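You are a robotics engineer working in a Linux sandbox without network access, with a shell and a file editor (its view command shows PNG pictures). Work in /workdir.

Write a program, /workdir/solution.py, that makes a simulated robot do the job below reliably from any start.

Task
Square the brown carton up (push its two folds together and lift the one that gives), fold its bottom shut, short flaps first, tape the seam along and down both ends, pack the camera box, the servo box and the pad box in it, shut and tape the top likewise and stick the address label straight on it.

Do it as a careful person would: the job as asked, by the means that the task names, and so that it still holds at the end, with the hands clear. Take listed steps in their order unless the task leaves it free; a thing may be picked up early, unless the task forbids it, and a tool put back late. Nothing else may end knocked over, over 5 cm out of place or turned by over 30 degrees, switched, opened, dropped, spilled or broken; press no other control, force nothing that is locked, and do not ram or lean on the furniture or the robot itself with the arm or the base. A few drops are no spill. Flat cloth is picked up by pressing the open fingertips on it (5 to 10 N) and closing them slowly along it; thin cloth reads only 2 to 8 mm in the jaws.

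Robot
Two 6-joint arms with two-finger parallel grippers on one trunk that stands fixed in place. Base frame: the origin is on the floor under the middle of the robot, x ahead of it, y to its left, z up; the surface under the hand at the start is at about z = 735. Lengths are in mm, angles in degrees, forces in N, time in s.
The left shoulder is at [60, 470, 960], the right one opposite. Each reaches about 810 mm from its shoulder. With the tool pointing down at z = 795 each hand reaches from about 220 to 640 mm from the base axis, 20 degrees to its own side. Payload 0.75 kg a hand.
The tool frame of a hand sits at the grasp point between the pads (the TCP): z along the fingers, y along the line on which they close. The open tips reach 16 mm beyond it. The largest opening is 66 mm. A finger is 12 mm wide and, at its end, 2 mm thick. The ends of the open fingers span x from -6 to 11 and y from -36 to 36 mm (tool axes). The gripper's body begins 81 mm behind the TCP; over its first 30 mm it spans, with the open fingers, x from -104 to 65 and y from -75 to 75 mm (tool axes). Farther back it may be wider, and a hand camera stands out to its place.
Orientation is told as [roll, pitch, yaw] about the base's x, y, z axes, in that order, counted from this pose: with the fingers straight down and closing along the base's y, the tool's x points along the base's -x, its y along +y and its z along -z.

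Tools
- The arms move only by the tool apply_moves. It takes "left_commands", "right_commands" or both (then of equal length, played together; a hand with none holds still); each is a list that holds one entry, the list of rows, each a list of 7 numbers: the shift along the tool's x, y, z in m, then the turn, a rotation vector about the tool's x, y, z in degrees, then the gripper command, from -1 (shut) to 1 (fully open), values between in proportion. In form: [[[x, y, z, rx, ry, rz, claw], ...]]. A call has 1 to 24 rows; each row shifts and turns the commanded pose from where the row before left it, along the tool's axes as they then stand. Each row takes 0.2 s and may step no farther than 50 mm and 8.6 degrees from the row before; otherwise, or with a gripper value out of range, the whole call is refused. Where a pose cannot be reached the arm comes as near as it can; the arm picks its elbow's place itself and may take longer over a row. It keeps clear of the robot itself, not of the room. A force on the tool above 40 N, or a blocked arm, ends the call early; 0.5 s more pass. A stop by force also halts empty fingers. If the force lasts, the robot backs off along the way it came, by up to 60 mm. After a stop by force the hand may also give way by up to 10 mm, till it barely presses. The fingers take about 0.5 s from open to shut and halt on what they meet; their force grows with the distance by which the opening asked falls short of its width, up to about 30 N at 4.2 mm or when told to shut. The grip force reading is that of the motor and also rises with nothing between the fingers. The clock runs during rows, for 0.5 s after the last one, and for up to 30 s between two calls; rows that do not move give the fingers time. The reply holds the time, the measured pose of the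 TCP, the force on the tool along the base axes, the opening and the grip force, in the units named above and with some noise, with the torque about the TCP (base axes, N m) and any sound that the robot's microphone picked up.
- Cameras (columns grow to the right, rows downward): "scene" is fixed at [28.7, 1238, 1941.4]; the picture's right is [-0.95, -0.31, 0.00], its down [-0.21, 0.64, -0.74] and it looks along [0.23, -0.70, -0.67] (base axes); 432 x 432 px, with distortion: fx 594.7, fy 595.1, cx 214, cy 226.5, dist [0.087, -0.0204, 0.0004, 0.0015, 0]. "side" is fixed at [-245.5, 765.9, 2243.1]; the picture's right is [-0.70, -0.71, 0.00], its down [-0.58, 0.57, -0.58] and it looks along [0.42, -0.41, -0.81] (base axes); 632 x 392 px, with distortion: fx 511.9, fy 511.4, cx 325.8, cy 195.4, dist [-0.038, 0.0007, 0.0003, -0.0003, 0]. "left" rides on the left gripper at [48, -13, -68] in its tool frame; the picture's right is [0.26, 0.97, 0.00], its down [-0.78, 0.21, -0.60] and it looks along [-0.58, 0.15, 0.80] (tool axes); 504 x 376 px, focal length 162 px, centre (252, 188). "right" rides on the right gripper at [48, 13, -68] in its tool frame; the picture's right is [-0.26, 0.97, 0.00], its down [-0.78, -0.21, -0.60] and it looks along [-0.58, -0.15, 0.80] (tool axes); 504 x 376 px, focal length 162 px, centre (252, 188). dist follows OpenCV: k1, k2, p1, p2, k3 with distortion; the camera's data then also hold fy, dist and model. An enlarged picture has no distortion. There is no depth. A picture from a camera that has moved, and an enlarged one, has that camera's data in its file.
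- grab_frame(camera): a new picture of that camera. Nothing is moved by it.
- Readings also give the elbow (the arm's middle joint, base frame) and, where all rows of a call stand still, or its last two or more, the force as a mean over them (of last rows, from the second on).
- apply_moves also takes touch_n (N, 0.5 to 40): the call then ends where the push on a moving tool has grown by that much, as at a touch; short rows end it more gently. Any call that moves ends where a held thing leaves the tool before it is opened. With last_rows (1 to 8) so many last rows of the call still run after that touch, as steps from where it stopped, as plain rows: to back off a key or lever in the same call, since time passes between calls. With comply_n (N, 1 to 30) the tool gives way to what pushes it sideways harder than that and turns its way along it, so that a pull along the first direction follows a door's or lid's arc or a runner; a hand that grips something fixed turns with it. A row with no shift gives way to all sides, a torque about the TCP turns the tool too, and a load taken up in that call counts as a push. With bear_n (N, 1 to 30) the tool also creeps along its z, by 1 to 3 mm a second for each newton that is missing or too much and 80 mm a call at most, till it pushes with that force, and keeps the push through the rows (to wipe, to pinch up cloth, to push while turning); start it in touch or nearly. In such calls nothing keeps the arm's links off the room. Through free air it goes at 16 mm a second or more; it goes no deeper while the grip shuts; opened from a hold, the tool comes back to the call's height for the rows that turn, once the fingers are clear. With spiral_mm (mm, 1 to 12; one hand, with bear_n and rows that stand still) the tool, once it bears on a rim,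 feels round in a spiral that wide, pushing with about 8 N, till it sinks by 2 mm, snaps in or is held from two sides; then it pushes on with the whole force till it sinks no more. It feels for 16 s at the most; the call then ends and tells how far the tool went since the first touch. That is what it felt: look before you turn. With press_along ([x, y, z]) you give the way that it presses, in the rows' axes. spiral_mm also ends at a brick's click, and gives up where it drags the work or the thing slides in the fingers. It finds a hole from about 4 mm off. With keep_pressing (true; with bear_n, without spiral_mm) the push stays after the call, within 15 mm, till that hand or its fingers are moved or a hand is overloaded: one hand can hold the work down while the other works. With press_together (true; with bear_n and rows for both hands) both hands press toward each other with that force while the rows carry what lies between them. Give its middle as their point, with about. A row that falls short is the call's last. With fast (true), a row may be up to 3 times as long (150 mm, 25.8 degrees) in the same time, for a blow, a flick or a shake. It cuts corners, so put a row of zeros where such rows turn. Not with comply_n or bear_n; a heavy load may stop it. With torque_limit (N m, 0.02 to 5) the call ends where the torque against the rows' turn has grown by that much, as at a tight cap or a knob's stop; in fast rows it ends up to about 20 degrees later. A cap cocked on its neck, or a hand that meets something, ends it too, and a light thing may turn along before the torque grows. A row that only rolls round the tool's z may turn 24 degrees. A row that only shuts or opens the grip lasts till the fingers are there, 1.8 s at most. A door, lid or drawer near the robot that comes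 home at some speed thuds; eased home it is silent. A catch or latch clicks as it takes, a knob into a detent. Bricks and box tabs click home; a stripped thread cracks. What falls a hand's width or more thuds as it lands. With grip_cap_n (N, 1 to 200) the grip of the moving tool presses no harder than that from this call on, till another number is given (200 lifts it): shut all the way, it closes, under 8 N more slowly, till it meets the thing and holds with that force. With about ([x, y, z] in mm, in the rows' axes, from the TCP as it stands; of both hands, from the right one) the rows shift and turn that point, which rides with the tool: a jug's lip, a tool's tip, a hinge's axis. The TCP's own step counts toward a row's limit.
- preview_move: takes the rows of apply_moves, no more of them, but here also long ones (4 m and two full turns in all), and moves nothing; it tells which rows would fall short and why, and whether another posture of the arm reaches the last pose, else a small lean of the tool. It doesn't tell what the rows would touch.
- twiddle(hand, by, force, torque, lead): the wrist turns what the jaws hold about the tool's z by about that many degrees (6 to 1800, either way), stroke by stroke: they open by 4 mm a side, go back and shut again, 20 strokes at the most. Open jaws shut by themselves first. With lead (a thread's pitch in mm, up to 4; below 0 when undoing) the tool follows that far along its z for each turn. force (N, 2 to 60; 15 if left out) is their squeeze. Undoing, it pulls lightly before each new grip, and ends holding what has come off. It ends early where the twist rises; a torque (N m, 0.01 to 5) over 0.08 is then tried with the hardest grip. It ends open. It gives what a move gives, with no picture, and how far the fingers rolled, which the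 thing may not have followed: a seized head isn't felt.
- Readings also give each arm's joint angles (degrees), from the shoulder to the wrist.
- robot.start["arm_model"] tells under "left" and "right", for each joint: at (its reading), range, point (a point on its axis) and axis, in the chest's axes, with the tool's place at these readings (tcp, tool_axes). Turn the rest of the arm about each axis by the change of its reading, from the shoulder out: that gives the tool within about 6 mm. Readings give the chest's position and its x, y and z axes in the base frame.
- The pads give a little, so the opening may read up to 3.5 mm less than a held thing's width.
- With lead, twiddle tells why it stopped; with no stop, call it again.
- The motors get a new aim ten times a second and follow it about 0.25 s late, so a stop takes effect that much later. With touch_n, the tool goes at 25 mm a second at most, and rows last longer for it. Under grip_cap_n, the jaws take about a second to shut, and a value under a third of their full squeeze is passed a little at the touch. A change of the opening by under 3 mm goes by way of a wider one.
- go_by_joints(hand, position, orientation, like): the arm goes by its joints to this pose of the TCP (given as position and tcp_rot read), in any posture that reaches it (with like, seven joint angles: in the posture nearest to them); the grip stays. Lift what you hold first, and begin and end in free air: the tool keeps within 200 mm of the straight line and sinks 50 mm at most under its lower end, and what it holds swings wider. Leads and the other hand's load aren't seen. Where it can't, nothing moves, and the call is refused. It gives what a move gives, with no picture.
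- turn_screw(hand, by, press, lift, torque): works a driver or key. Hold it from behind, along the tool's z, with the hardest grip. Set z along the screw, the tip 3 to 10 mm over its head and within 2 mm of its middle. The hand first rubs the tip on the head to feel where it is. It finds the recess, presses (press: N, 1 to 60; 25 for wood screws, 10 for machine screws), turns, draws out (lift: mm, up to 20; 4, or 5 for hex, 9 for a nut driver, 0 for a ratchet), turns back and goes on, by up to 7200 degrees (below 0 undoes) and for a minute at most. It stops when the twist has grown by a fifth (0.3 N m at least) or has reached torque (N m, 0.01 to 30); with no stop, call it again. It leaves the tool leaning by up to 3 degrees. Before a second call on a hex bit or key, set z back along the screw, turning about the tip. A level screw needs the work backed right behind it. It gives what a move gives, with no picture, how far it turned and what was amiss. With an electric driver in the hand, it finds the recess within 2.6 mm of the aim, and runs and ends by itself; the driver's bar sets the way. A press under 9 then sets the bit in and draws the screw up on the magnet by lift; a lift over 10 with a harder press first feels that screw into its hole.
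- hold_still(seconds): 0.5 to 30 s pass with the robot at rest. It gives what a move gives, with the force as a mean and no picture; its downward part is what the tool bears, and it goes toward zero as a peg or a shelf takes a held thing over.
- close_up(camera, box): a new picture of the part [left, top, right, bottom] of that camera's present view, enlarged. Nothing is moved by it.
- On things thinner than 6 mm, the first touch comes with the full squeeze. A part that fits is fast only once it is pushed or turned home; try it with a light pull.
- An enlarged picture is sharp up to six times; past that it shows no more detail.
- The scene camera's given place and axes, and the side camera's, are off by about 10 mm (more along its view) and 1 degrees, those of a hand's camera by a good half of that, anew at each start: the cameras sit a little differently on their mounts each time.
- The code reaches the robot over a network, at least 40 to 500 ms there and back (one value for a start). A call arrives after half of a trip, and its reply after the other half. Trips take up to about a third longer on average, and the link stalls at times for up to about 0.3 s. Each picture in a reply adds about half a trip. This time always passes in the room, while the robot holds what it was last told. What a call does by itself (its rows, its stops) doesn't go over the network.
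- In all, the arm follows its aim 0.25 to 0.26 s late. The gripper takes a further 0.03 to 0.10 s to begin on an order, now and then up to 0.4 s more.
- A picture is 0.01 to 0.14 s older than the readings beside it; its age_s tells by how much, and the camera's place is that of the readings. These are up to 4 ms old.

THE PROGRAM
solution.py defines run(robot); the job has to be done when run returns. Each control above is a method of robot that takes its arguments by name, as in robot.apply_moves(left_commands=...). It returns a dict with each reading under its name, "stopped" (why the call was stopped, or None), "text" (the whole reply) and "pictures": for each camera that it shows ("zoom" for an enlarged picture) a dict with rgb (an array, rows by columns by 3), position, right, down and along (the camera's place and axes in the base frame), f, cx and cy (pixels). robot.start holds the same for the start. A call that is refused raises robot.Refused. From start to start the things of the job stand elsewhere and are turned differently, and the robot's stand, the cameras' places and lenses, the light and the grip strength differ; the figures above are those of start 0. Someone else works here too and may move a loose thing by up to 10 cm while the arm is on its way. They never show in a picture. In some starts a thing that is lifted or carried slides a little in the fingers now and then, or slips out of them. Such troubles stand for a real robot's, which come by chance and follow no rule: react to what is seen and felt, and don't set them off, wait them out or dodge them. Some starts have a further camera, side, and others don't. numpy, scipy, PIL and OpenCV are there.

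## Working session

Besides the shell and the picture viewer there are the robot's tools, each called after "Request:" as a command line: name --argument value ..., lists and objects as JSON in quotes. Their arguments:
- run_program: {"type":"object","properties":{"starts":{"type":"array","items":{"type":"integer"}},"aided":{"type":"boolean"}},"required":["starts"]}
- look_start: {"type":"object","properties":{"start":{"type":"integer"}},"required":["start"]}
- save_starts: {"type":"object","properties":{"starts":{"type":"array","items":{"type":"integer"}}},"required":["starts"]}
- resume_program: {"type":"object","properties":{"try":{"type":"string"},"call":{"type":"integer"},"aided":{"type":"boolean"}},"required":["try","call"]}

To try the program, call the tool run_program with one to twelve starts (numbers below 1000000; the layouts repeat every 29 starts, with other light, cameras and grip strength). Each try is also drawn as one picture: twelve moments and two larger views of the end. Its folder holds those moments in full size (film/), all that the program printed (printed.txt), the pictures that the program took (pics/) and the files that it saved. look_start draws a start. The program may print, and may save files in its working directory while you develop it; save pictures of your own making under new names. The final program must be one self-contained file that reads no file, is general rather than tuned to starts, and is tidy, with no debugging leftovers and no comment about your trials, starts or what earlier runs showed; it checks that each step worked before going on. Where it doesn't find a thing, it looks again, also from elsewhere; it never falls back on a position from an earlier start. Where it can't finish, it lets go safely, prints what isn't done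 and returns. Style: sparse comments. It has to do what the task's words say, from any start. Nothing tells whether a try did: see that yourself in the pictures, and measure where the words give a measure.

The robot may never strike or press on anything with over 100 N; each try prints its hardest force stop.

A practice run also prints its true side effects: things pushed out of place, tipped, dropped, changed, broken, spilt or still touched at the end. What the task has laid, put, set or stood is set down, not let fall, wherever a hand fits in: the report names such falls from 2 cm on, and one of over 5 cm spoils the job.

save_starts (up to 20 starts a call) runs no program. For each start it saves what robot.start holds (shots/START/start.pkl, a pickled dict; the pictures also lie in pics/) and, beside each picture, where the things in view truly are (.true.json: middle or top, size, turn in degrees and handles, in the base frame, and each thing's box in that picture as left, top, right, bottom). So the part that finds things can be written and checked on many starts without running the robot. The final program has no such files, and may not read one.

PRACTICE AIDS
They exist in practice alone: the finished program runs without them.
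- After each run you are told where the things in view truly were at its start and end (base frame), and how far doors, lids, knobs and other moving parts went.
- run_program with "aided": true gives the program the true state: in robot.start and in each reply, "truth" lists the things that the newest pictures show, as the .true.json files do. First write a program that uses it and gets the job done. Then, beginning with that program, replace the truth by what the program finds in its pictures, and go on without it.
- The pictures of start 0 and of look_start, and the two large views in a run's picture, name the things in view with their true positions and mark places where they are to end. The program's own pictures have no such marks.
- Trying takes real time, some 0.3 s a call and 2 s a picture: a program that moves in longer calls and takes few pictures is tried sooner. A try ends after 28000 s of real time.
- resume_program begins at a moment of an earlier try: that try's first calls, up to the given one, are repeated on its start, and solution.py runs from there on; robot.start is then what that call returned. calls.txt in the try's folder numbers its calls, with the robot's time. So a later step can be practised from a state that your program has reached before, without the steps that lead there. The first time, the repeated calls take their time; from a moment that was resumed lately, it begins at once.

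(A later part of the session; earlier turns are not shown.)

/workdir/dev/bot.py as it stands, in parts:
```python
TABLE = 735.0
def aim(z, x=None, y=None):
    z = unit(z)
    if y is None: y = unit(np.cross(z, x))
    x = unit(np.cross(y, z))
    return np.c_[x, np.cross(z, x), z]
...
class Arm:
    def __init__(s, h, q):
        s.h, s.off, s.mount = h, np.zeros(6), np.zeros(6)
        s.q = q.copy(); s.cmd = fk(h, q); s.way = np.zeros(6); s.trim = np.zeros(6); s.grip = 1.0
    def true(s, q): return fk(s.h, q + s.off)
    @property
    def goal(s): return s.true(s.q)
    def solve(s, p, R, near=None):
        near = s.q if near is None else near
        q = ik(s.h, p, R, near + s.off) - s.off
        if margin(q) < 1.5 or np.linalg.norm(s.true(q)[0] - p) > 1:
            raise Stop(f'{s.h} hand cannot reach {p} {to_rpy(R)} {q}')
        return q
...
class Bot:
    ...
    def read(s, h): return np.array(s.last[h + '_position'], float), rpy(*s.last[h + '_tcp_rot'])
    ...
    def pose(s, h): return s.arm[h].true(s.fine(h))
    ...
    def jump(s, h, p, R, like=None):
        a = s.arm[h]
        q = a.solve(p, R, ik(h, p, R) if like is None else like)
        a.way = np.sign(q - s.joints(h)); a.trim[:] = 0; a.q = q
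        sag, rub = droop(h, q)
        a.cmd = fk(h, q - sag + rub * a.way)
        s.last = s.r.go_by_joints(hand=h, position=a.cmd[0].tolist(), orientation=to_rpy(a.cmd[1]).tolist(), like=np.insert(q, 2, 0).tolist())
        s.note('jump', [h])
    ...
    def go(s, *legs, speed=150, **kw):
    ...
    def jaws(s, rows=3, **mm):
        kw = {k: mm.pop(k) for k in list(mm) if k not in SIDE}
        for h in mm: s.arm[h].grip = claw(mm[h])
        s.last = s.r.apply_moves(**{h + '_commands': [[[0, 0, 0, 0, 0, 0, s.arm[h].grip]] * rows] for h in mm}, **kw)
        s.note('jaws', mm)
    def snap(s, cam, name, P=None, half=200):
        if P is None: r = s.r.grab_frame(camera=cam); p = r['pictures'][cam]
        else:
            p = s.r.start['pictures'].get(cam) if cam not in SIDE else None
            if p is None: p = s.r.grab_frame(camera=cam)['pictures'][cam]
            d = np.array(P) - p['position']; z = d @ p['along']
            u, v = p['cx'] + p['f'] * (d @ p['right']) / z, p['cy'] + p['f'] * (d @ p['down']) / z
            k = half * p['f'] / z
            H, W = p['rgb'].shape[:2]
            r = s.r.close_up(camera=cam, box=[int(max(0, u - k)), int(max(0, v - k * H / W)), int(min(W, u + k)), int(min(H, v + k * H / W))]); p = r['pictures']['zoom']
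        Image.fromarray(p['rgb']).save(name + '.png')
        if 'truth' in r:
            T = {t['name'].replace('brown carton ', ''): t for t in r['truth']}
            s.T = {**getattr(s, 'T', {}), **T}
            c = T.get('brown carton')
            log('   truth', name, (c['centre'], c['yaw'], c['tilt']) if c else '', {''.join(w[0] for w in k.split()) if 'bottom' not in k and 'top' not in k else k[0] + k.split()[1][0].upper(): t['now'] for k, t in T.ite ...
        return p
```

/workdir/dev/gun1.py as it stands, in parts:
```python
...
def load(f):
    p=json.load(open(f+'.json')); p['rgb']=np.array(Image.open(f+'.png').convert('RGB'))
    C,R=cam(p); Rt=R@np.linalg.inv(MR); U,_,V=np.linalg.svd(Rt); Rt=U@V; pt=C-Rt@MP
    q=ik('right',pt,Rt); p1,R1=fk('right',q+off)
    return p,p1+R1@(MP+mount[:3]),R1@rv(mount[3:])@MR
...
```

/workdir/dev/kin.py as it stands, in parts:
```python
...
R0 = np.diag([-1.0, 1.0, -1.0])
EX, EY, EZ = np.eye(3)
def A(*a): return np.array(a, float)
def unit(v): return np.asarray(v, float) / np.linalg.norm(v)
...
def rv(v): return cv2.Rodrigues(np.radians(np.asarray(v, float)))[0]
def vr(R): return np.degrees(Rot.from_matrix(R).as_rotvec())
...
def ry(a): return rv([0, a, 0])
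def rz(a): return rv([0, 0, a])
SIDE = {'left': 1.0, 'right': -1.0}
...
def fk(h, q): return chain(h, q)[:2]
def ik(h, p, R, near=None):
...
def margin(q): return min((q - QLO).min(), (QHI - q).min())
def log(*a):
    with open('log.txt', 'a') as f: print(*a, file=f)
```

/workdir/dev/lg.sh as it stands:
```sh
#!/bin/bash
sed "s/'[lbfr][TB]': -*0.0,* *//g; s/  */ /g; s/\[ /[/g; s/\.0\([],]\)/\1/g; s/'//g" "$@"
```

View /tmp/m.png

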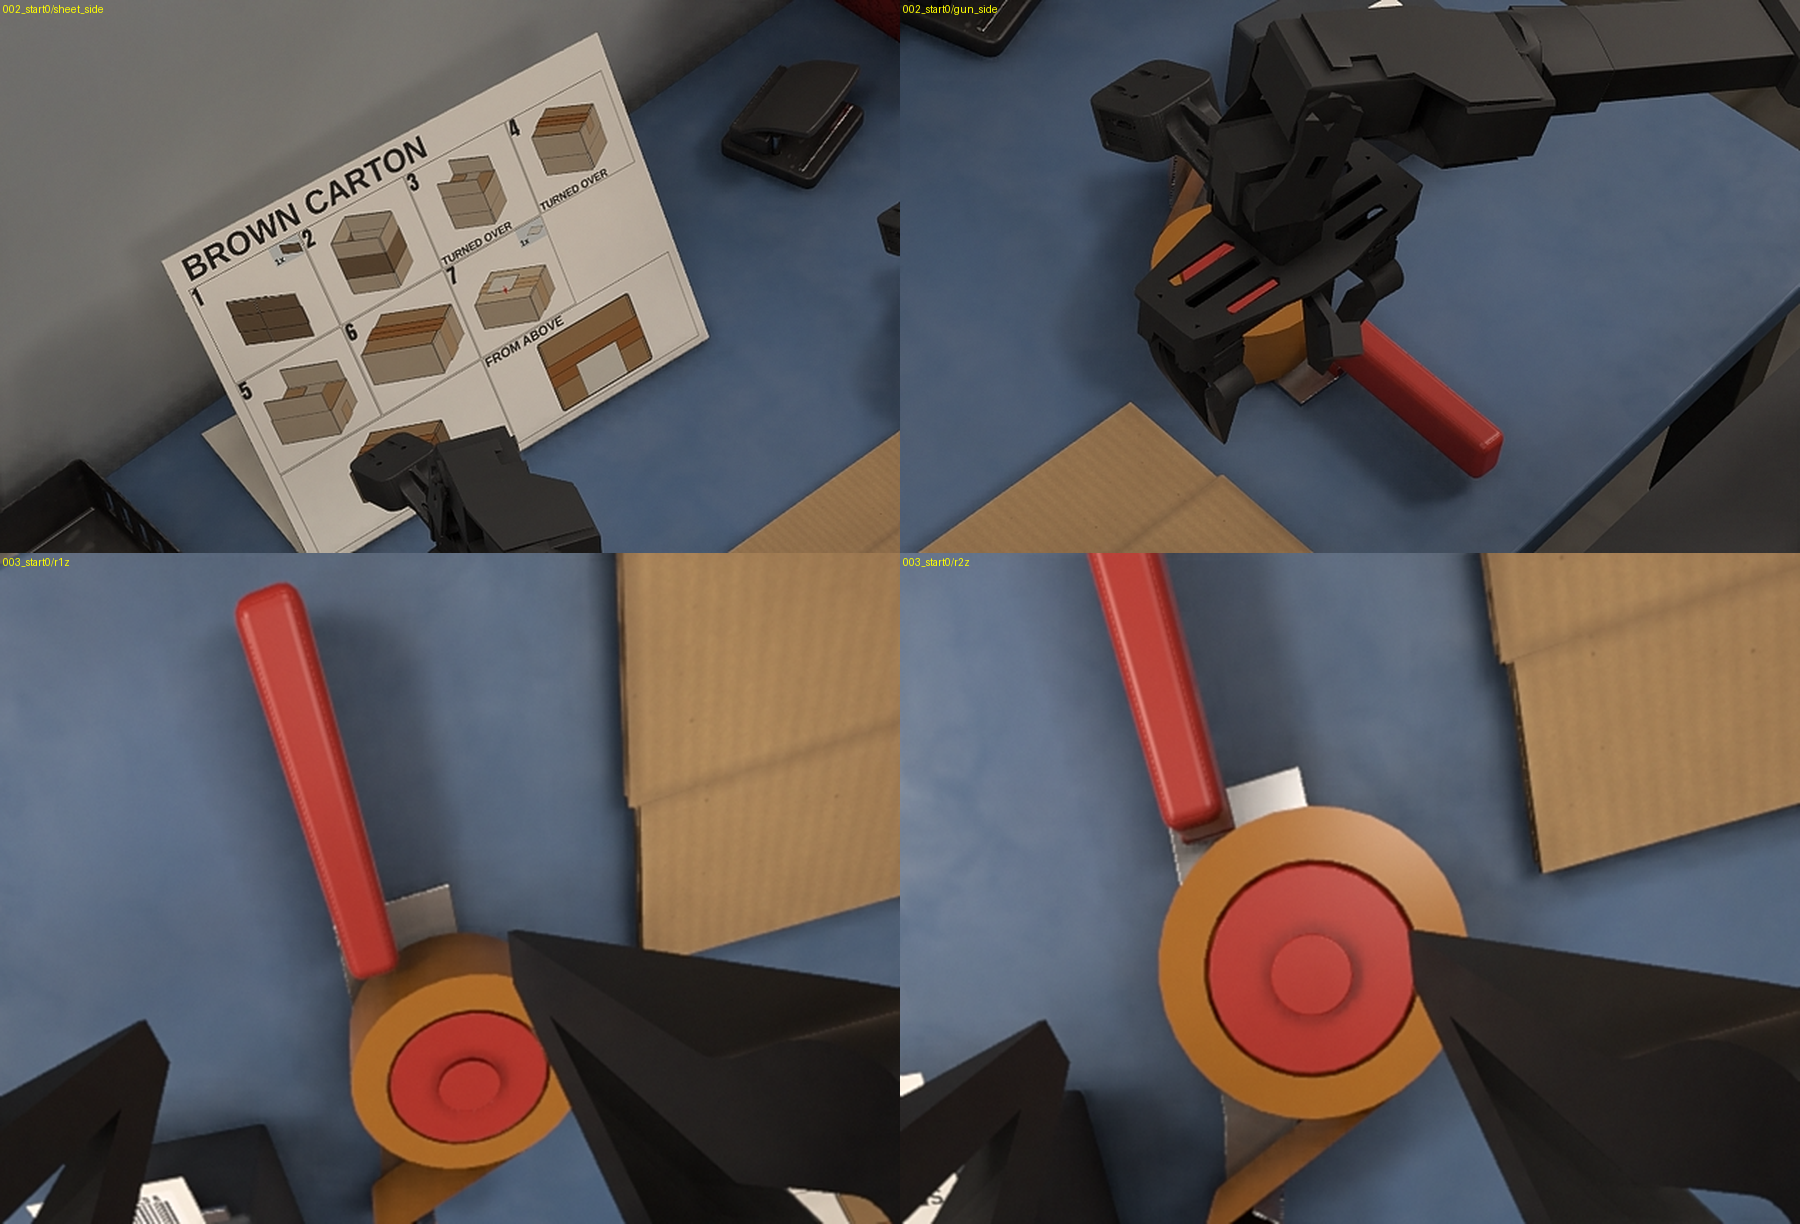

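```bash
cd /workdir; cat > dev/e4.py <<'EOF'
L, Rr = 'left', 'right'
sin = lambda a: np.sin(np.radians(a)); cos = lambda a: np.cos(np.radians(a))
def run(robot):
    b = Bot(robot)
    b.arm[L].off = A(.88,.56+.5,-.39,-3.02,.74,-.27); b.arm[Rr].off = A(-.58,0,.33,2.47,-1.09,4.35)
    G=A(433,-275,764); Rg=rz(-5); g=A(-35,-15.5,0); Rt=ry(-20)@R0
    grip=G+Rg@g; RR=Rg@Rt
    b.jump(Rr,grip+120*EZ,RR); b.go({Rr:(grip+40*EZ,RR,45)},{Rr:(grip,RR,45)},speed=80)
    b.jaws(right=0,rows=4)
    b.go({Rr:(grip+100*EZ,RR)},speed=80)
    n=rz(105)@EX; d=np.cross(EZ,n)
    H=dict(R=Rt.T,p=-Rt.T@g)   # gun in tool frame
    def gun(P,lean):
        x=-EZ*cos(lean)-d*sin(lean); Rw=np.c_[x,np.cross(-n,x),-n]; R=Rw@H['R'].T
        return (P-Rw@A(142,-49,0)-R@H['p'],R)
    def measure(name,P,half=120):
        b.snap('side',name,P,half); t=b.T['red tape gun']; p,R=b.pose(Rr)
        v=R.T@(A(*t['handles'][0])-t['centre']); x=unit(-v*A(1,0,1)); H['R']=np.c_[x,EY,np.cross(x,EY)]; H['p']=R.T@(A(*t['centre'])-p)
        log('inhand',vr(Rt@H['R']),H['p'],v,t['tilt'])
    P=A(430,-60,747+12)
    p,R=gun(P+80*EZ,0)
    b.go({Rr:(A(400,-250,1000),RR)},{Rr:(p,R)},speed=120)
    measure('s2b',P+120*EZ,250)
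    def said(): log('SAID',[l for l in b.last['text'].split('\n') if not l.startswith(('left','right','time','chest'))])
    for k,(Q,lean,deep,way) in enumerate(((P,15,14,1),(A(360,-100,759),15,10,-1),(A(390,-130,759),-36,8,1),(A(390,110,757),15,10,1),(A(550,-130,747),30,10,1))):
      try:
        b.go({Rr:gun(Q+35*EZ,lean)},speed=100)
        b.go({Rr:gun(Q-deep*EZ,lean)},speed=30); said()
        b.last=robot.hold_still(seconds=2); said()
        b.go({Rr:gun(Q+way*50*d-deep*EZ,lean)},speed=30); said()
        b.go({Rr:gun(Q+way*70*d+35*EZ,lean)},speed=40); said()
        measure('s3%db'%k,Q+20*EZ)
      except Stop as e: log(e)
    log(list(b.T))
EOF
cat dev/kin.py dev/bot.py dev/e4.py > solution.py
```

```text
(no output)
```

Request:
run_program --starts '[0]' --aided true

```text
start 0: the program ran to its end; ended at 64 s after 30 calls; force stops 0; side effects: pk gun is still touched; picture: runs/025_start0/film.png
truly, at the start (base frame, mm): brown carton middle [361.0, 96.0, 737.0], turned -94.0 degrees; camera box middle [613.0, 236.0, 752.0], turned 89.0 degrees; brown carton inside top [317.0, 99.0, 813.0], turned -94.0 degrees; servo box middle [523.0, 282.0, 755.0], turned -104.0 degrees; pad box middle [439.0, 391.0, 751.0], turned 6.0 degrees; address label middle [498.0, -450.0, 810.0], turned -100.0 degrees; ball of twine middle [435.0, 520.0, 770.0], turned -90.0 degrees; brown carton back bottom flap middle [261.0, -47.0, 746.0], turned to 0.0 degrees (shut 90.0, open 0.0); brown carton back wall middle [350.0, -54.0, 746.0], turned to 178.0 degrees (shut 90.0, open 0.0); brown carton left wall middle [364.0, 131.0, 743.0], turned to 2.0 degrees (shut 90.0, open 0.0); brown carton left top flap middle [449.0, 124.0, 743.0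], turned to 0.0 degrees (shut 90.0, open 0.0); brown carton back top flap middle [438.0, -61.0, 746.0], turned to 0.0 degrees (shut 90.0, open 0.0); brown carton front bottom flap middle [273.0, 103.0, 737.0], turned to 0.0 degrees (shut 90.0, open 0.0); brown carton left bottom flap middle [279.0, 137.0, 743.0], turned to 0.0 degrees (shut 90.0, open 0.0); brown carton front top flap middle [450.0, 89.0, 737.0], turned to 0.0 degrees (shut 90.0, open 0.0); red tape gun middle [433.0, -275.0, 764.0], turned -5.0 degrees
truly, at the end (base frame, mm): brown carton middle [361.0, 96.0, 737.0], turned -95.0 degrees; camera box middle [613.0, 236.0, 752.0], turned 89.0 degrees; brown carton inside top [317.0, 99.0, 813.0], turned -95.0 degrees; servo box middle [523.0, 282.0, 755.0], turned -104.0 degrees; pad box middle [439.0, 391.0, 751.0], turned 6.0 degrees; address label middle [498.0, -450.0, 810.0], turned -100.0 degrees; red tape gun middle [451.0, -157.0, 922.0], turned 13.0 degrees; brown carton back top flap middle [438.0, -61.0, 746.0], turned to 0.4 degrees (shut 90.0, open 0.0); brown carton back wall middle [350.0, -54.0, 746.0], turned to 178.0 degrees (shut 90.0, open 0.0); brown carton back bottom flap middle [261.0, -47.0, 746.0], turned to 0.0 degrees (shut 90.0, open 0.0); ball of twine middle [435.0, 520.0, 770.0], turned -90.0 degrees; brown carton front top flap middle [450.0, 89.0, 737.0], turned to 0.1 degrees (shut 90.0, open 0.0); brown carton left wall middle [364.0, 131.0, 743.0], turned to 2.0 degrees (shut 90.0, open 0.0); brown carton left top flap middle [449.0, 124.0, 743.0], turned to 0.0 degrees (shut 90.0, open 0.0); brown carton left bottom flap middle [280.0, 137.0, 743.0], turned to 0.0 degrees (shut 90.0, open 0.0); label feeder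 middle [531.0, -456.0, 772.0], turned -100.0 degrees
truly, parts that move: brown carton back bottom flap turns from 90 (shut) to 0 (open) degrees: 0 at the start, 0 to 0 on the way, 0 at the end; brown carton back wall turns from 90 (shut) to 0 (open) degrees: 178 at the start, 178 to 178 on the way, 178 at the end; brown carton left wall turns from 90 (shut) to 0 (open) degrees: 2 at the start, 2 to 2 on the way, 2 at the end; brown carton left top flap turns from 90 (shut) to 0 (open) degrees: 0 at the start, 0 to 0 on the way, 0 at the end; brown carton back top flap turns from 90 (shut) to 0 (open) degrees: 0 at the start, 0 to 0.4 on the way, 0.4 at the end; brown carton front bottom flap turns from 90 (shut) to 0 (open) degrees: 0 at the start, 0 to 0 on the way, 0 at the end; brown carton left bottom flap turns from 90 (shut) to 0 (open) degrees: 0 at the start, 0 to 0 on the way, 0 at the end; brown carton front top flap turns from 90 (shut) to 0 (open) degrees: 0 at the start, 0 to 0.1 on the way, 0.1 at the end
```

```bash
cd /workdir; d=$(ls -d runs/* | tail -1); dev/lg.sh $d/log.txt | grep -v truth | tail -42; python3 dev/mont.py 3 520 $d/s3*b.png
```

```text
7 jaws r [396.8 -287.4 764. ] err [0.6 -2.8 -1.8] [-0.3 0. -0.1] F [0.2 1.5 5.3] op 21.9 
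9 move r [396.8 -287.4 864. ] err [-1.6 -3. -4.8] [-0.7 0.8 -0.1] F [0. 0.2 -7.1] op 21.8 
14 move r [462.4 -51.3 1016. ] err [0.1 -0.2 -6.5] [-1.1 0.2 0.1] F [1.6 0. -3.1] op 21.8 
inhand [0. 9.1 0. ] [-33. 15.1 15.6] [81.9 -16.8 -45.7] 98
16 move r [416.4 -61.1 975.1] err [0.2 -0.9 -8.8] [-0.9 1.2 -0. ] F [5.5 3.8 -5.6] op 21.8 
18 move r [416.4 -61.1 926.1] err [1.6 2.5 12.4] [1.3 -0.4 -0.5] F [1.1 -1.4 11.2] op 21.8 
SAID []
SAID []
24 move r [368.1 -74.1 926.1] err [3.5 2.5 11.9] [1.2 -1.7 -0.4] F [4.4 2.7 2.8] op 21.8 
SAID []
26 move r [348.8 -79.3 975.1] err [-1.1 -0.3 -7.5] [-0.7 0.7 -0. ] F [4.5 3.4 -5.7] op 21.8 
SAID []
inhand [0. 8.7 0. ] [-33.3 15.9 15.6] [82.5 -17.6 -45.3] 89
28 move r [345.6 -101.4 975.1] err [-1.1 1.7 -6.6] [-1. 0.5 0.1] F [3.7 3.5 -5.3] op 21.8 
30 move r [345.6 -101.4 930.1] err [4.1 2.5 13.9] [1.3 -0.2 -1.1] F [-1.3 0.3 14. ] op 21.7 
SAID []
SAID []
35 move r [393.9 -88.5 930.1] err [1.3 2.5 13.9] [1.5 -0. -0.4] F [-4.8 -3.5 10.1] op 21.7 
SAID []
37 move r [413.2 -83.3 975.1] err [-0.7 -0. -7.1] [-0.7 0.9 0.1] F [-0.7 0.2 -6.8] op 21.7 
SAID []
inhand [0. 9.7 0. ] [-38.4 15.8 17.5] [81.4 -16.5 -46.5] 90
right hand cannot reach [519.5 -91.3 923.4] [-55.7 44.6 -120.8] [22.5 74.6 10.9 64.2 103.4 124.7]
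40 move r [374. 109.7 978.4] err [-2.2 -2.2 -10.1] [-1. 0.6 -0.2] F [-4.5 -6.8 -3.8] op 21.7 
43 move r [374. 109.7 933.4] err [-0.6 2.5 10.5] [0.9 -0.1 -0.1] F [0.5 0.1 6.8] op 21.7 
SAID []
SAID []
48 move r [325.7 96.7 933.4] err [1.7 1.3 10.7] [1.1 -1.3 -0.1] F [4.5 5.5 2.3] op 21.7 
SAID []
50 move r [306.4 91.6 978.4] err [-1.9 -0.5 -13.5] [-0.9 0.6 0. ] F [4.1 5.3 -5.7] op 21.7 
SAID []
inhand [0. 8.3 0. ] [-38.9 16.4 17. ] [81.9 -17.3 -44.2] 88
54 move r [487.4 -143.1 957.9] err [-1.3 -3.6 -5.3] [-0.7 0.9 -0.3] F [-5.1 -1.2 -3.1] op 21.7 
57 move r [487.4 -143.1 912.9] err [3.1 -1.5 8.6] [0.7 -1.5 -0.1] F [1.1 0.7 6.7] op 21.7 
SAID []
SAID []
62 move r [439.1 -156.1 912.9] err [2.6 -0.2 7.5] [0.6 -1.8 0.2] F [5.4 2. 0.4] op 21.7 
SAID []
64 move r [419.8 -161.3 957.9] err [-2.9 -0.5 -7.5] [-0.8 0.9 0. ] F [5.5 1.2 -5.3] op 21.7 
SAID []
inhand [0. 7.6 0. ] [-38.3 16.2 16.1] [82.6 -17.8 -43.2] 89
[brown carton, camera box, inside, servo box, pad box, address label, red tape gun, back top flap, back wall, ball of twine, front top flap, left top flap, back bottom flap, left wall, left bottom flap, front bottom flap, label feeder]
```

View /tmp/m.png

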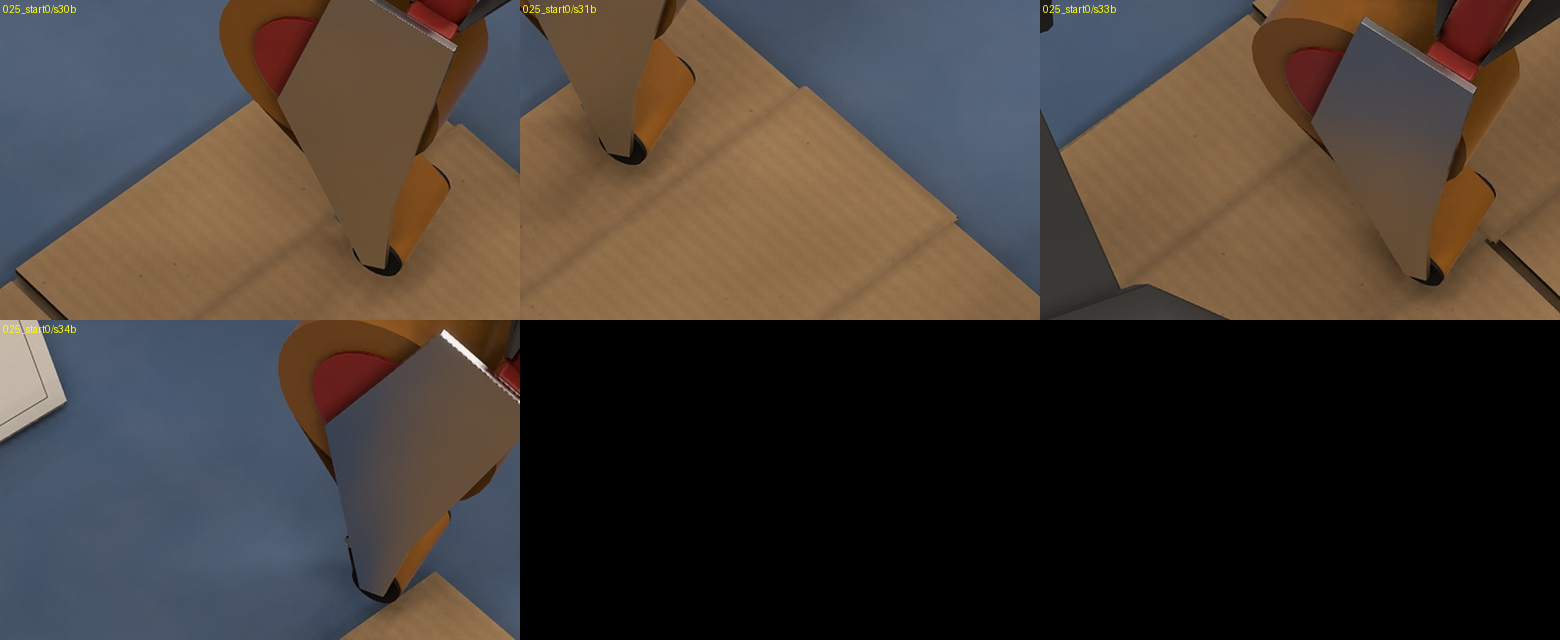

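```bash
cd /workdir; cat > dev/wrap.py <<'EOF'

# ---- development wrapper (checkpoints) ----
class Counter:
    def __init__(s, r): s.r, s.n, s.start, s.Refused = r, 0, r.start, r.Refused
    def __getattr__(s, k):
        f = getattr(s.r, k)
        def call(**kw):
            out = f(**kw); s.n += 1
            t = out.get('text', '')
            extra = [l for l in t.split('\n') if l and not l.startswith(('left', 'right', 'time', 'chest'))]
            if extra and k not in ('close_up', 'grab_frame'): log('   SAID', s.n, extra)
            return out
        return call
def run(robot):
    import traceback
    robot = Counter(robot)
    job = Job(robot)
    todo = list(STAGES)
    if RESUME:
        ck = pickle.load(open(RESUME, 'rb'))
        robot.n = ck.pop('_n')
        for h, d in ck.pop('_arms').items(): job.arm[h].__dict__.update(d)
        job.__dict__.update(ck)
    for name in todo:
        log('=====', name, 'call', robot.n)
        try: eval('job.' + name + ('' if '(' in name else '()'))
        except Exception:
            log(traceback.format_exc()); break
        ck = {k: v for k, v in job.__dict__.items() if k not in ('r', 'arm', 'last')}
        ck['_n'] = robot.n; ck['_arms'] = {h: a.__dict__ for h, a in job.arm.items()}
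        pickle.dump(ck, open('ck_%03d.pkl' % robot.n, 'wb'))
        log('===== done', name, 'call', robot.n)
EOF
cat > dev/mk.sh <<'EOF'
#!/bin/bash
# mk.sh "stage1;stage2" [run-prefix call]
cd /workdir
R=None
if [ -n "$2" ]; then R="'$(ls /workdir/runs/$2*/ck_$(printf %03d $3).pkl | head -1)'"; fi
cat dev/kin.py dev/bot.py ${PARTS:-dev/job.py} dev/wrap.py > solution.py
echo "STAGES = '''$1'''.split(';')" >> solution.py
echo "RESUME = $R" >> solution.py
python3 -m py_compile solution.py && echo built $R
EOF
chmod +x dev/mk.sh
cat > dev/job.py <<'EOF'

L, R_ = 'left', 'right'
sin = lambda a: np.sin(np.radians(a)); cos = lambda a: np.cos(np.radians(a))
def az(a): return A(cos(a), sin(a), 0)
class Job(Bot):
    def __init__(s, robot):
        Bot.__init__(s, robot)
        s.cam0 = {k: {a: b for a, b in v.items()} for k, v in robot.start.get('pictures', {}).items() if k not in SIDE}
        s.arm[L].off = A(.88, 1.06, -.39, -3.02, .74, -.27); s.arm[R_].off = A(-.58, 0, .33, 2.47, -1.09, 4.35)
        s.arm[L].shift = A(0, 0, 5.9)
    def locate(s, name, P, half=300):
        s.snap('side', name, P, half)
        t = s.T['brown carton']
        return A(*t['centre']), t['yaw']
    def square(s):
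        c, yaw = A(361, 96, TABLE), -94.4
        e = az(yaw); f = np.cross(EZ, e); F0 = c - 110 * e; K = c + 110 * e
        RL = aim(e * sin(43) - EZ * cos(43), x=-f); RR = aim(-e * sin(30) - EZ * cos(30), x=e)
        left = lambda P: (P - RL @ A(0, 2, 16), RL, 0)
        right = lambda P: (P - RR @ A(-6, 0, 16), RR, 0)
        arc = lambda th, r=138: K + 3.5 * EZ + r * (cos(th) * e + sin(th) * EZ)
        s.jump(R_, *right(arc(2, 170) + 40 * EZ)[:2]); s.jump(L, *left(F0 - 15 * e + 40 * EZ)[:2])
        s.go({R_: right(arc(2, 170)), L: left(F0 - 15 * e + EZ)}, speed=40)
        s.go({R_: right(arc(2)), L: left(F0 + 6 * e + EZ)}, speed=25)
        s.go(*[{R_: right(arc(t))} for t in (6, 10, 15, 20)], speed=30)
        s.go(*[{R_: right(arc(t) + 3 * (sin(t) * e - cos(t) * EZ)), L: left(F0 + EZ)} for t in range(25, 91, 5)], speed=80)
        s.go({L: left(F0 - 70 * e + 20 * EZ)}, {L: left(F0 - 130 * e + 200 * EZ)})
        s.go(*[{R_: right(arc(t))} for t in (*range(95, 140, 5), 137)], speed=80)
        s.locate('sq0', c + 80 * EZ)
        s.go(*[{R_: right(arc(t))} for t in range(130, 84, -5)], {R_: right(arc(75, 200))}, speed=100)
        s.locate('sq1', c + 80 * EZ)
    def clamp(s, C, e, half, roll, tilt, gap):
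        out = {}
        for h in SIDE:
            i = e * SIDE[h]
            R = rv(e * roll) @ aim(i * cos(tilt) - EZ * sin(tilt), x=-EZ)
            out[h] = (C - i * (half + gap) - R @ A(-6, 0, 16), R, 66)
        return out
    def tumble(s):
        c, yaw = s.locate('t0', A(400, 50, 800))
        e = az(yaw); C = A(c[0], c[1], TABLE + 75) + 3 * e
        k = lambda P, roll, gap, e=e: s.clamp(P, e, 110, roll, 35, gap)
        for h in SIDE: s.jump(h, *k(C + 50 * EZ, 30, 50)[h][:2])
        s.go(k(C, 30, 25), k(C, 30, 8))
        s.go(k(C, 30, -7), speed=30)
        s.locate('t1', C)
        D = A(410, 30, TABLE + 170)
        s.go(k(C + 60 * EZ, 30, -7), *[k(D, r, -7) for r in (20, 0, -20, -40, -60)], speed=100)
        s.locate('t2', D)
        D[2] = TABLE + 126
        s.go(k(D, -60, -7), speed=50)
        s.locate('t3', D)
        s.go(k(D, -60, 15), speed=40); s.go(k(D + 80 * EZ, -30, 100))
        s.locate('t4', D)
EOF
python3 - <<'EOF'
import re
p='/workdir/dev/bot.py'; t=open(p).read()
t=t.replace("s.h, s.off, s.mount = h, np.zeros(6), np.zeros(6)","s.h, s.off, s.mount, s.shift = h, np.zeros(6), np.zeros(6), np.zeros(3)")
t=t.replace("def true(s, q): return fk(s.h, q + s.off)","def true(s, q):\n        p, R = fk(s.h, q + s.off)\n        return p + s.shift, R")
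t=t.replace("q = ik(s.h, p, R, near + s.off) - s.off","q = ik(s.h, p - s.shift, R, near + s.off) - s.off")
t=t.replace("p = s.r.start['pictures'].get(cam) if cam not in SIDE else None","p = s.cam0.get(cam)")
open(p,'w').write(t)
EOF
dev/mk.sh "square;tumble"
```

```text
built None
```

Request:
run_program --starts '[0]' --aided true

```text
start 0: the program ran to its end; ended at 26 s after 12 calls; force stops 0; side effects: none; picture: runs/026_start0/film.png
truly, at the start (base frame, mm): brown carton middle [361.0, 96.0, 737.0], turned -94.0 degrees; camera box middle [613.0, 236.0, 752.0], turned 89.0 degrees; brown carton inside top [317.0, 99.0, 813.0], turned -94.0 degrees; servo box middle [523.0, 282.0, 755.0], turned -104.0 degrees; pad box middle [439.0, 391.0, 751.0], turned 6.0 degrees; address label middle [498.0, -450.0, 810.0], turned -100.0 degrees; ball of twine middle [435.0, 520.0, 770.0], turned -90.0 degrees; brown carton back bottom flap middle [261.0, -47.0, 746.0], turned to 0.0 degrees (shut 90.0, open 0.0); brown carton back wall middle [350.0, -54.0, 746.0], turned to 178.0 degrees (shut 90.0, open 0.0); brown carton left wall middle [364.0, 131.0, 743.0], turned to 2.0 degrees (shut 90.0, open 0.0); brown carton left top flap middle [449.0, 124.0, 743.0], turned to 0.0 degrees (shut 90.0, open 0.0); brown carton back top flap middle [438.0, -61.0, 746.0], turned to 0.0 degrees (shut 90.0, open 0.0); brown carton front bottom flap middle [273.0, 103.0, 737.0], turned to 0.0 degrees (shut 90.0, open 0.0); brown carton left bottom flap middle [279.0, 137.0, 743.0], turned to 0.0 degrees (shut 90.0, open 0.0); brown carton front top flap middle [450.0, 89.0, 737.0], turned to 0.0 degrees (shut 90.0, open 0.0); red tape gun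 middle [433.0, -275.0, 764.0], turned -5.0 degrees
truly, at the end (base frame, mm): brown carton middle [364.0, 123.0, 737.0], turned -94.0 degrees; camera box middle [613.0, 236.0, 752.0], turned 89.0 degrees; brown carton inside top [320.0, 126.0, 813.0], turned -94.0 degrees; servo box middle [523.0, 282.0, 755.0], turned -104.0 degrees; pad box middle [439.0, 391.0, 751.0], turned 6.0 degrees; address label middle [498.0, -450.0, 810.0], turned -100.0 degrees; brown carton right wall middle [355.0, -6.0, 811.0], turned to 76.0 degrees (shut 90.0, open 0.0); brown carton right bottom flap middle [270.0, 0.0, 811.0], turned to -0.0 degrees (shut 90.0, open 0.0); brown carton right top flap middle [440.0, -12.0, 811.0], turned to -0.0 degrees (shut 90.0, open 0.0); brown carton back wall middle [362.0, 87.0, 886.0], turned to 104.0 degrees (shut 90.0, open 0.0); brown carton left wall middle [371.0, 217.0, 812.0], turned to 76.0 degrees (shut 90.0, open 0.0); brown carton back bottom flap middle [273.0, 93.0, 886.0], turned to 0.0 degrees (shut 90.0, open 0.0); brown carton back top flap middle [450.0, 81.0, 886.0], turned to 0.0 degrees (shut 90.0, open 0.0); brown carton left top flap middle [455.0, 211.0, 812.0], turned to 0.0 degrees (shut 90.0, open 0.0); brown carton left bottom flap middle [286.0, 223.0, 812.0], turned to 0.0 degrees (shut 90.0, open 0.0); ball of twine middle [435.0, 520.0, 770.0], turned -90.0 degrees
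truly, parts that move: brown carton back bottom flap turns from 90 (shut) to 0 (open) degrees: 0 at the start, 0 to 0 on the way, 0 at the end; brown carton back wall turns from 90 (shut) to 0 (open) degrees: 178 at the start, 46.1 to 178 on the way, 104 at the end; brown carton left wall turns from 90 (shut) to 0 (open) degrees: 2 at the start, 2 to 133.9 on the way, 76 at the end; brown carton left top flap turns from 90 (shut) to 0 (open) degrees: 0 at the start, 0 to 0 on the way, 0 at the end; brown carton back top flap turns from 90 (shut) to 0 (open) degrees: 0 at the start, 0 to 0 on the way, 0 at the end; brown carton front bottom flap turns from 90 (shut) to 0 (open) degrees: 0 at the start, 0 to 0.1 on the way, 0.1 at the end; brown carton left bottom flap turns from 90 (shut) to 0 (open) degrees: 0 at the start, 0 to 0 on the way, 0 at the end; brown carton front top flap turns from 90 (shut) to 0 (open) degrees: 0 at the start, 0 to 0.1 on the way, 0.1 at the end
```

```bash
cd /workdir; d=$(ls -d runs/* | tail -1); dev/lg.sh $d/log.txt | tail -42; python3 dev/mont.py 3 520 $d/sq1.png $d/t[1-4].png
```

```text
===== square call 0
3 jump r [338.5 -196.2 795.3] err [0.7 0.4 0.4] [0.1 -0.2 0.1] F [3.9 2.3 -1.9] op 66.1 
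6 jump l [371.3 230.1 788.1] err [-0.5 0.6 -0.3] [-0.1 0.1 -0.2] F [1.9 -0.4 0.6] op 65.9 
7 move l [371.3 230.1 749.1] err [1.9 0.4 0.8] [-0.2 -0.2 0.2] F [-2.2 2. 2.9] op 0.1 
7 move r [338.5 -196.2 755.3] err [0.6 -1.2 0. ] [-0.1 -0.2 0.1] F [-2.8 -1.8 2.1] op 0.0 
10 move l [369.7 209.1 749.1] err [5. 7.7 -0.6] [0.6 -0.4 0.9] F [-1.2 15.2 6.5] op 0.1 
10 move r [341. -164.3 754.2] err [4.1 -8.5 -2.4] [-0.8 0.1 -1. ] F [-5.5 -17.4 7.5] op 0.0 
12 move r [341.6 -156.1 796.6] err [2.9 -9.8 -4.5] [-1. 0.5 -0.6] F [-2.2 -15.8 -1.2] op 0.0 
16 move l [370.2 215.1 749.1] err [2.8 6.8 -0.6] [-0. -0.3 0.4] F [4.8 4.3 0.1] op 0.1 
16 move r [351.3 -29.8 887.4] err [4.9 0.8 12.6] [1.3 -0.7 -0.5] F [-3.1 -6.3 8.8] op 0.0 
19 move l [380.1 344.7 948.1] err [0.1 -0.5 1.6] [0. -0.2 -0. ] F [0.4 -0.5 -2.7] op 0.1 
21 move r [359.3 73.8 843.5] err [0.4 -0.2 0.8] [-0.1 0.1 0.2] F [-4.8 -6.6 1.7] op 0.0 
 truth sq0 ([362, 104, 737], -94, 0) {rw: 133.9, bw: 46.1, fB: 0.1, fT: 0.1, lw: 133.9, }
26 move r [347.6 -78.4 942.5] err [1.1 0.6 0.1] [0. 0. -0.1] F [3.3 4.1 -0.6] op 0.0 
 truth sq1 ([364, 123, 737], -94, 0) {rw: 76, bw: 104, lw: 76, }
===== done square call 11
===== tumble call 11
 truth t0 ([364, 123, 737], -94, 0) {rw: 76, bw: 104, lw: 76, }
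Traceback (most recent call last):
 File "solution.py", line 266, in run
 try: eval(job. + name + ( if ( in name else ()))
 ~~~~^^^^^^^^^^^^^^^^^^^^^^^^^^^^^^^^^^^^^^^^^^^^^^^
 File "<string>", line 1, in <module>
 File "solution.py", line 229, in tumble
 for h in SIDE: s.jump(h, *k(C + 50 * EZ, 30, 50)[h][:2])
 ~~~~~~^^^^^^^^^^^^^^^^^^^^^^^^^^^^^^^^^^^
 File "solution.py", line 111, in jump
 q = a.solve(p, R, ik(h, p, R) if like is None else like)
 File "solution.py", line 86, in solve
 raise Stop(f{s.h} hand cannot reach {p} {to_rpy(R)} {q})
<run_path>.Stop: left hand cannot reach [374. 296.3 863.7] [45.2 -45.2 -129.5] [0.5 15.7 139.1 94.4 55.5 173.7]
Traceback (most recent call last):
  File "/workdir/dev/mont.py", line 16, in <module>
    mont(a[2:],cols=int(a[0]),w=int(a[1]) or None)
    ~~~~^^^^^^^^^^^^^^^^^^^^^^^^^^^^^^^^^^^^^^^^^^
  File "/workdir/dev/mont.py", line 4, in mont
    ims=[Image.open(f).convert('RGB') for f in files]
         ~~~~~~~~~~^^^
FileNotFoundError: [Errno 2] No such file or directory: 'runs/026_start0/t[1-4].png'
```

View /tmp/m.png

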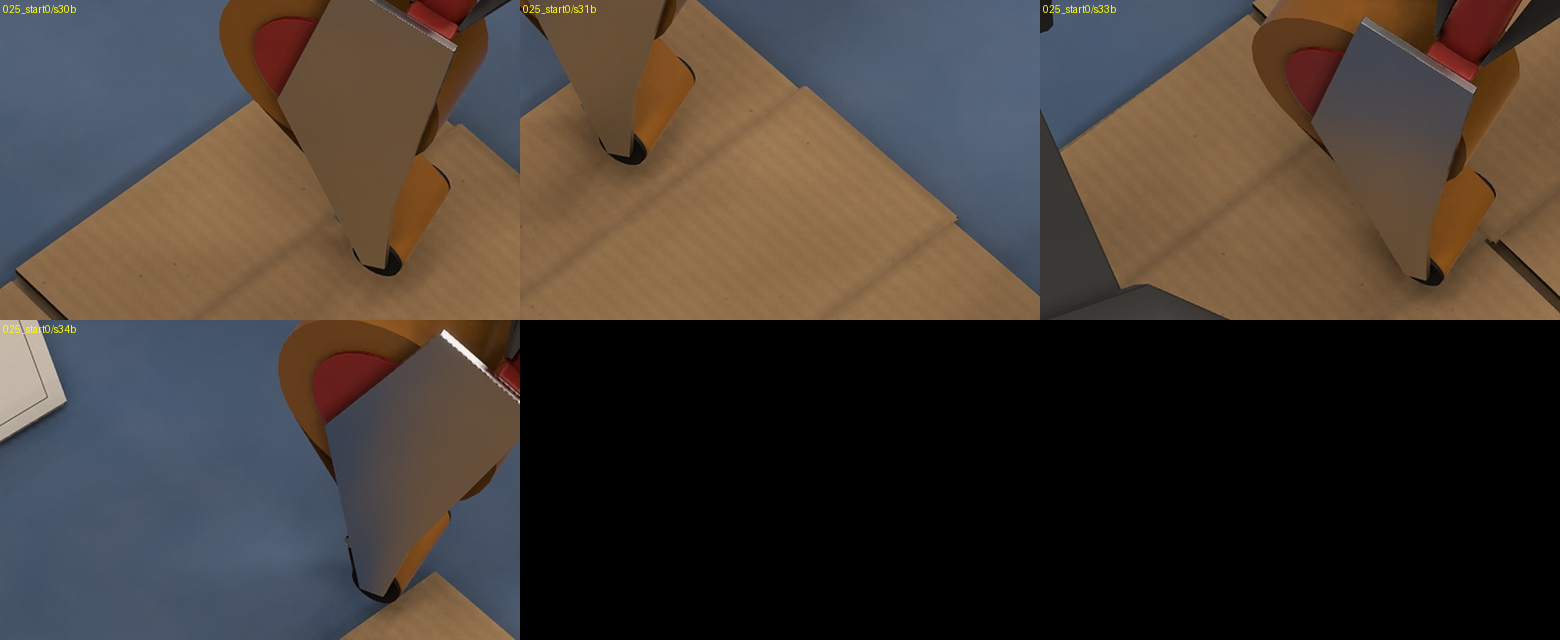

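```bash
cd /workdir; python3 - <<'EOF'
p='/workdir/dev/mont.py'; t=open(p).read()
t=t.replace("    ims=[Image.open","    files=[f for f in files if os.path.exists(f)]\n    if not files: Image.new('RGB',(8,8)).save(out); return\n    ims=[Image.open")
open(p,'w').write(t)
EOF
cat > dev/feas.py <<'EOF'
exec(open('/workdir/dev/kin.py').read()); exec(open('/workdir/dev/bot.py').read())
sin = lambda a: np.sin(np.radians(a)); cos = lambda a: np.cos(np.radians(a))
def az(a): return A(cos(a), sin(a), 0)
def dense(poses):
    out=[poses[0][:2]]
    for p,R,*_ in poses[1:]:
        p0,R0_=out[-1]; w=vr(R0_.T@R); n=int(max(np.linalg.norm(p-p0)/25,np.linalg.norm(w)/7))+1
        out+=[(p0+(p-p0)*t,R0_@rv(w*t)) for t in np.arange(1,n+1)/n]
    return out
def feas(h,poses,show=False):
    res=[]
    P=dense(poses)
    for br in (1,-1):
        q=ik(h,*P[0])
        if br<0: q=q*A(1,1,1,1,-1,1); q[[3,5]]=(q[[3,5]]+360)%360-180
        Q=[]
        for p,R in P: q=ik(h,p,R,q); Q.append(q)
        Q=np.array(Q)
        m=min(margin(q) for q in Q); s=np.abs(Q[:,4]).min()
        res.append((round(m),round(s)))
        if show: print(h,br,Q.min(0).round(),Q.max(0).round())
    return res
EOF
cat > /tmp/t.py <<'EOF'
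exec(open('/workdir/dev/feas.py').read())
def clamp(h,C,e,roll,tilt,up):
    i=e*SIDE[h]; R=rv(e*roll)@aim(i*cos(tilt)-EZ*sin(tilt),x=-EZ*up)
    return C-i*110-R@A(0,0,16),R
e=az(-90)
for up in (1,-1):
  for tilt in (20,35):
    for r0 in (30,45,60):
      print(up,tilt,r0,[feas(h,[clamp(h,A(400,50,810),e,r0,tilt,up)]+[clamp(h,A(400,30,900),e,r0-r,tilt,up) for r in (0,30,60,90)]+[clamp(h,A(400,30,860),e,r0-90,tilt,up)]) for h in SIDE])
print(rv(e*30)@EZ)
EOF
python3 /tmp/t.py
```

```text
1 20 30 [[(-108, 58), (22, 58)], [(-111, 52), (25, 52)]]
1 20 45 [[(-94, 58), (28, 58)], [(-98, 52), (28, 52)]]
1 20 60 [[(-80, 58), (28, 58)], [(-83, 52), (26, 52)]]
1 35 30 [[(-119, 37), (16, 37)], [(-124, 31), (20, 31)]]
1 35 45 [[(-108, 37), (25, 37)], [(-113, 31), (27, 31)]]
1 35 60 [[(-96, 37), (34, 37)], [(-101, 31), (31, 31)]]
-1 20 30 [[(27, 58), (-108, 58)], [(25, 52), (-111, 52)]]
-1 20 45 [[(31, 58), (-94, 58)], [(28, 52), (-98, 52)]]
-1 20 60 [[(28, 58), (-80, 58)], [(26, 52), (-83, 52)]]
-1 35 30 [[(25, 37), (-119, 37)], [(21, 31), (-124, 31)]]
-1 35 45 [[(31, 37), (-108, 37)], [(23, 31), (-113, 31)]]
-1 35 60 [[(26, 37), (-96, 37)], [(11, 31), (-101, 31)]]
[-0.5 -0.   0.9]
```

```bash
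cd /workdir; python3 - <<'EOF'
p='/workdir/dev/job.py'; t=open(p).read()
t=t.replace("""        s.locate('sq0', c + 80 * EZ)
""","""        s.last = s.r.hold_still(seconds=8)
        s.locate('sq0', c + 80 * EZ)
""")
t=t.replace("aim(i * cos(tilt) - EZ * sin(tilt), x=-EZ)","aim(i * cos(tilt) - EZ * sin(tilt), x=EZ)").replace("(half + gap) - R @ A(-6, 0, 16)","(half + gap) - R @ A(6, 0, 16)")
t=t.replace("for t in range(130, 84, -5)], {R_: right(arc(75, 200))}, speed=100)","for t in range(130, 84, -5)], {R_: right(arc(75, 200))}, speed=60)")
open(p,'w').write(t)
EOF
dev/mk.sh "square;tumble"
```

```text
built None
```

Request:
run_program --starts '[0]' --aided true

```text
start 0: the program ran to its end; ended at 58 s after 26 calls; force stops 0; side effects: none; picture: runs/027_start0/film.png
truly, at the start (base frame, mm): brown carton middle [361.0, 96.0, 737.0], turned -94.0 degrees; camera box middle [613.0, 236.0, 752.0], turned 89.0 degrees; brown carton inside top [317.0, 99.0, 813.0], turned -94.0 degrees; servo box middle [523.0, 282.0, 755.0], turned -104.0 degrees; pad box middle [439.0, 391.0, 751.0], turned 6.0 degrees; address label middle [498.0, -450.0, 810.0], turned -100.0 degrees; ball of twine middle [435.0, 520.0, 770.0], turned -90.0 degrees; brown carton back bottom flap middle [261.0, -47.0, 746.0], turned to 0.0 degrees (shut 90.0, open 0.0); brown carton back wall middle [350.0, -54.0, 746.0], turned to 178.0 degrees (shut 90.0, open 0.0); brown carton left wall middle [364.0, 131.0, 743.0], turned to 2.0 degrees (shut 90.0, open 0.0); brown carton left top flap middle [449.0, 124.0, 743.0], turned to 0.0 degrees (shut 90.0, open 0.0); brown carton back top flap middle [438.0, -61.0, 746.0], turned to 0.0 degrees (shut 90.0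, open 0.0); brown carton front bottom flap middle [273.0, 103.0, 737.0], turned to 0.0 degrees (shut 90.0, open 0.0); brown carton left bottom flap middle [279.0, 137.0, 743.0], turned to 0.0 degrees (shut 90.0, open 0.0); brown carton front top flap middle [450.0, 89.0, 737.0], turned to 0.0 degrees (shut 90.0, open 0.0); red tape gun middle [433.0, -275.0, 764.0], turned -5.0 degrees
truly, at the end (base frame, mm): brown carton middle [341.0, 34.0, 861.0], turned -96.0 degrees; camera box middle [613.0, 236.0, 752.0], turned 89.0 degrees; brown carton inside top [417.0, 27.0, 906.0], turned -96.0 degrees; servo box middle [523.0, 282.0, 755.0], turned -104.0 degrees; pad box middle [439.0, 391.0, 751.0], turned 6.0 degrees; address label middle [498.0, -450.0, 810.0], turned -100.0 degrees; brown carton left bottom flap middle [429.0, 139.0, 946.0], turned to -0.0 degrees (shut 90.0, open 0.0); brown carton right bottom flap middle [406.0, -83.0, 946.0], turned to -0.0 degrees (shut 90.0, open 0.0); brown carton left wall middle [429.0, 139.0, 861.0], turned to 90.9 degrees (shut 90.0, open 0.0); brown carton right wall middle [406.0, -83.0, 861.0], turned to 90.9 degrees (shut 90.0, open 0.0); brown carton left top flap middle [429.0, 139.0, 777.0], turned to -0.0 degrees (shut 90.0, open 0.0); brown carton right top flap middle [406.0, -83.0, 777.0], turned to -0.0 degrees (shut 90.0, open 0.0); red tape gun middle [433.0, -275.0, 764.0], turned -5.0 degrees; brown carton front bottom flap middle [341.0, 34.0, 950.0], turned to 0.1 degrees (shut 90.0, open 0.0); brown carton back bottom flap middle [494.0, 21.0, 950.0], turned to 0.0 degrees (shut 90.0, open 0.0); brown carton back wall middle [494.0, 21.0, 861.0], turned to 89.1 degrees (shut 90.0, open 0.0)
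truly, parts that move: brown carton back bottom flap turns from 90 (shut) to 0 (open) degrees: 0 at the start, 0 to 0 on the way, 0 at the end; brown carton back wall turns from 90 (shut) to 0 (open) degrees: 178 at the start, 46.6 to 178 on the way, 89.1 at the end; brown carton left wall turns from 90 (shut) to 0 (open) degrees: 2 at the start, 2 to 133.4 on the way, 90.9 at the end; brown carton left top flap turns from 90 (shut) to 0 (open) degrees: 0 at the start, 0 to 0 on the way, -0 at the end; brown carton back top flap turns from 90 (shut) to 0 (open) degrees: 0 at the start, 0 to 0.7 on the way, 0.7 at the end; brown carton front bottom flap turns from 90 (shut) to 0 (open) degrees: 0 at the start, 0 to 0.1 on the way, 0.1 at the end; brown carton left bottom flap turns from 90 (shut) to 0 (open) degrees: 0 at the start, 0 to 0 on the way, -0 at the end; brown carton front top flap turns from 90 (shut) to 0 (open) degrees: 0 at the start, 0 to 0.1 on the way, 0.1 at the end
```

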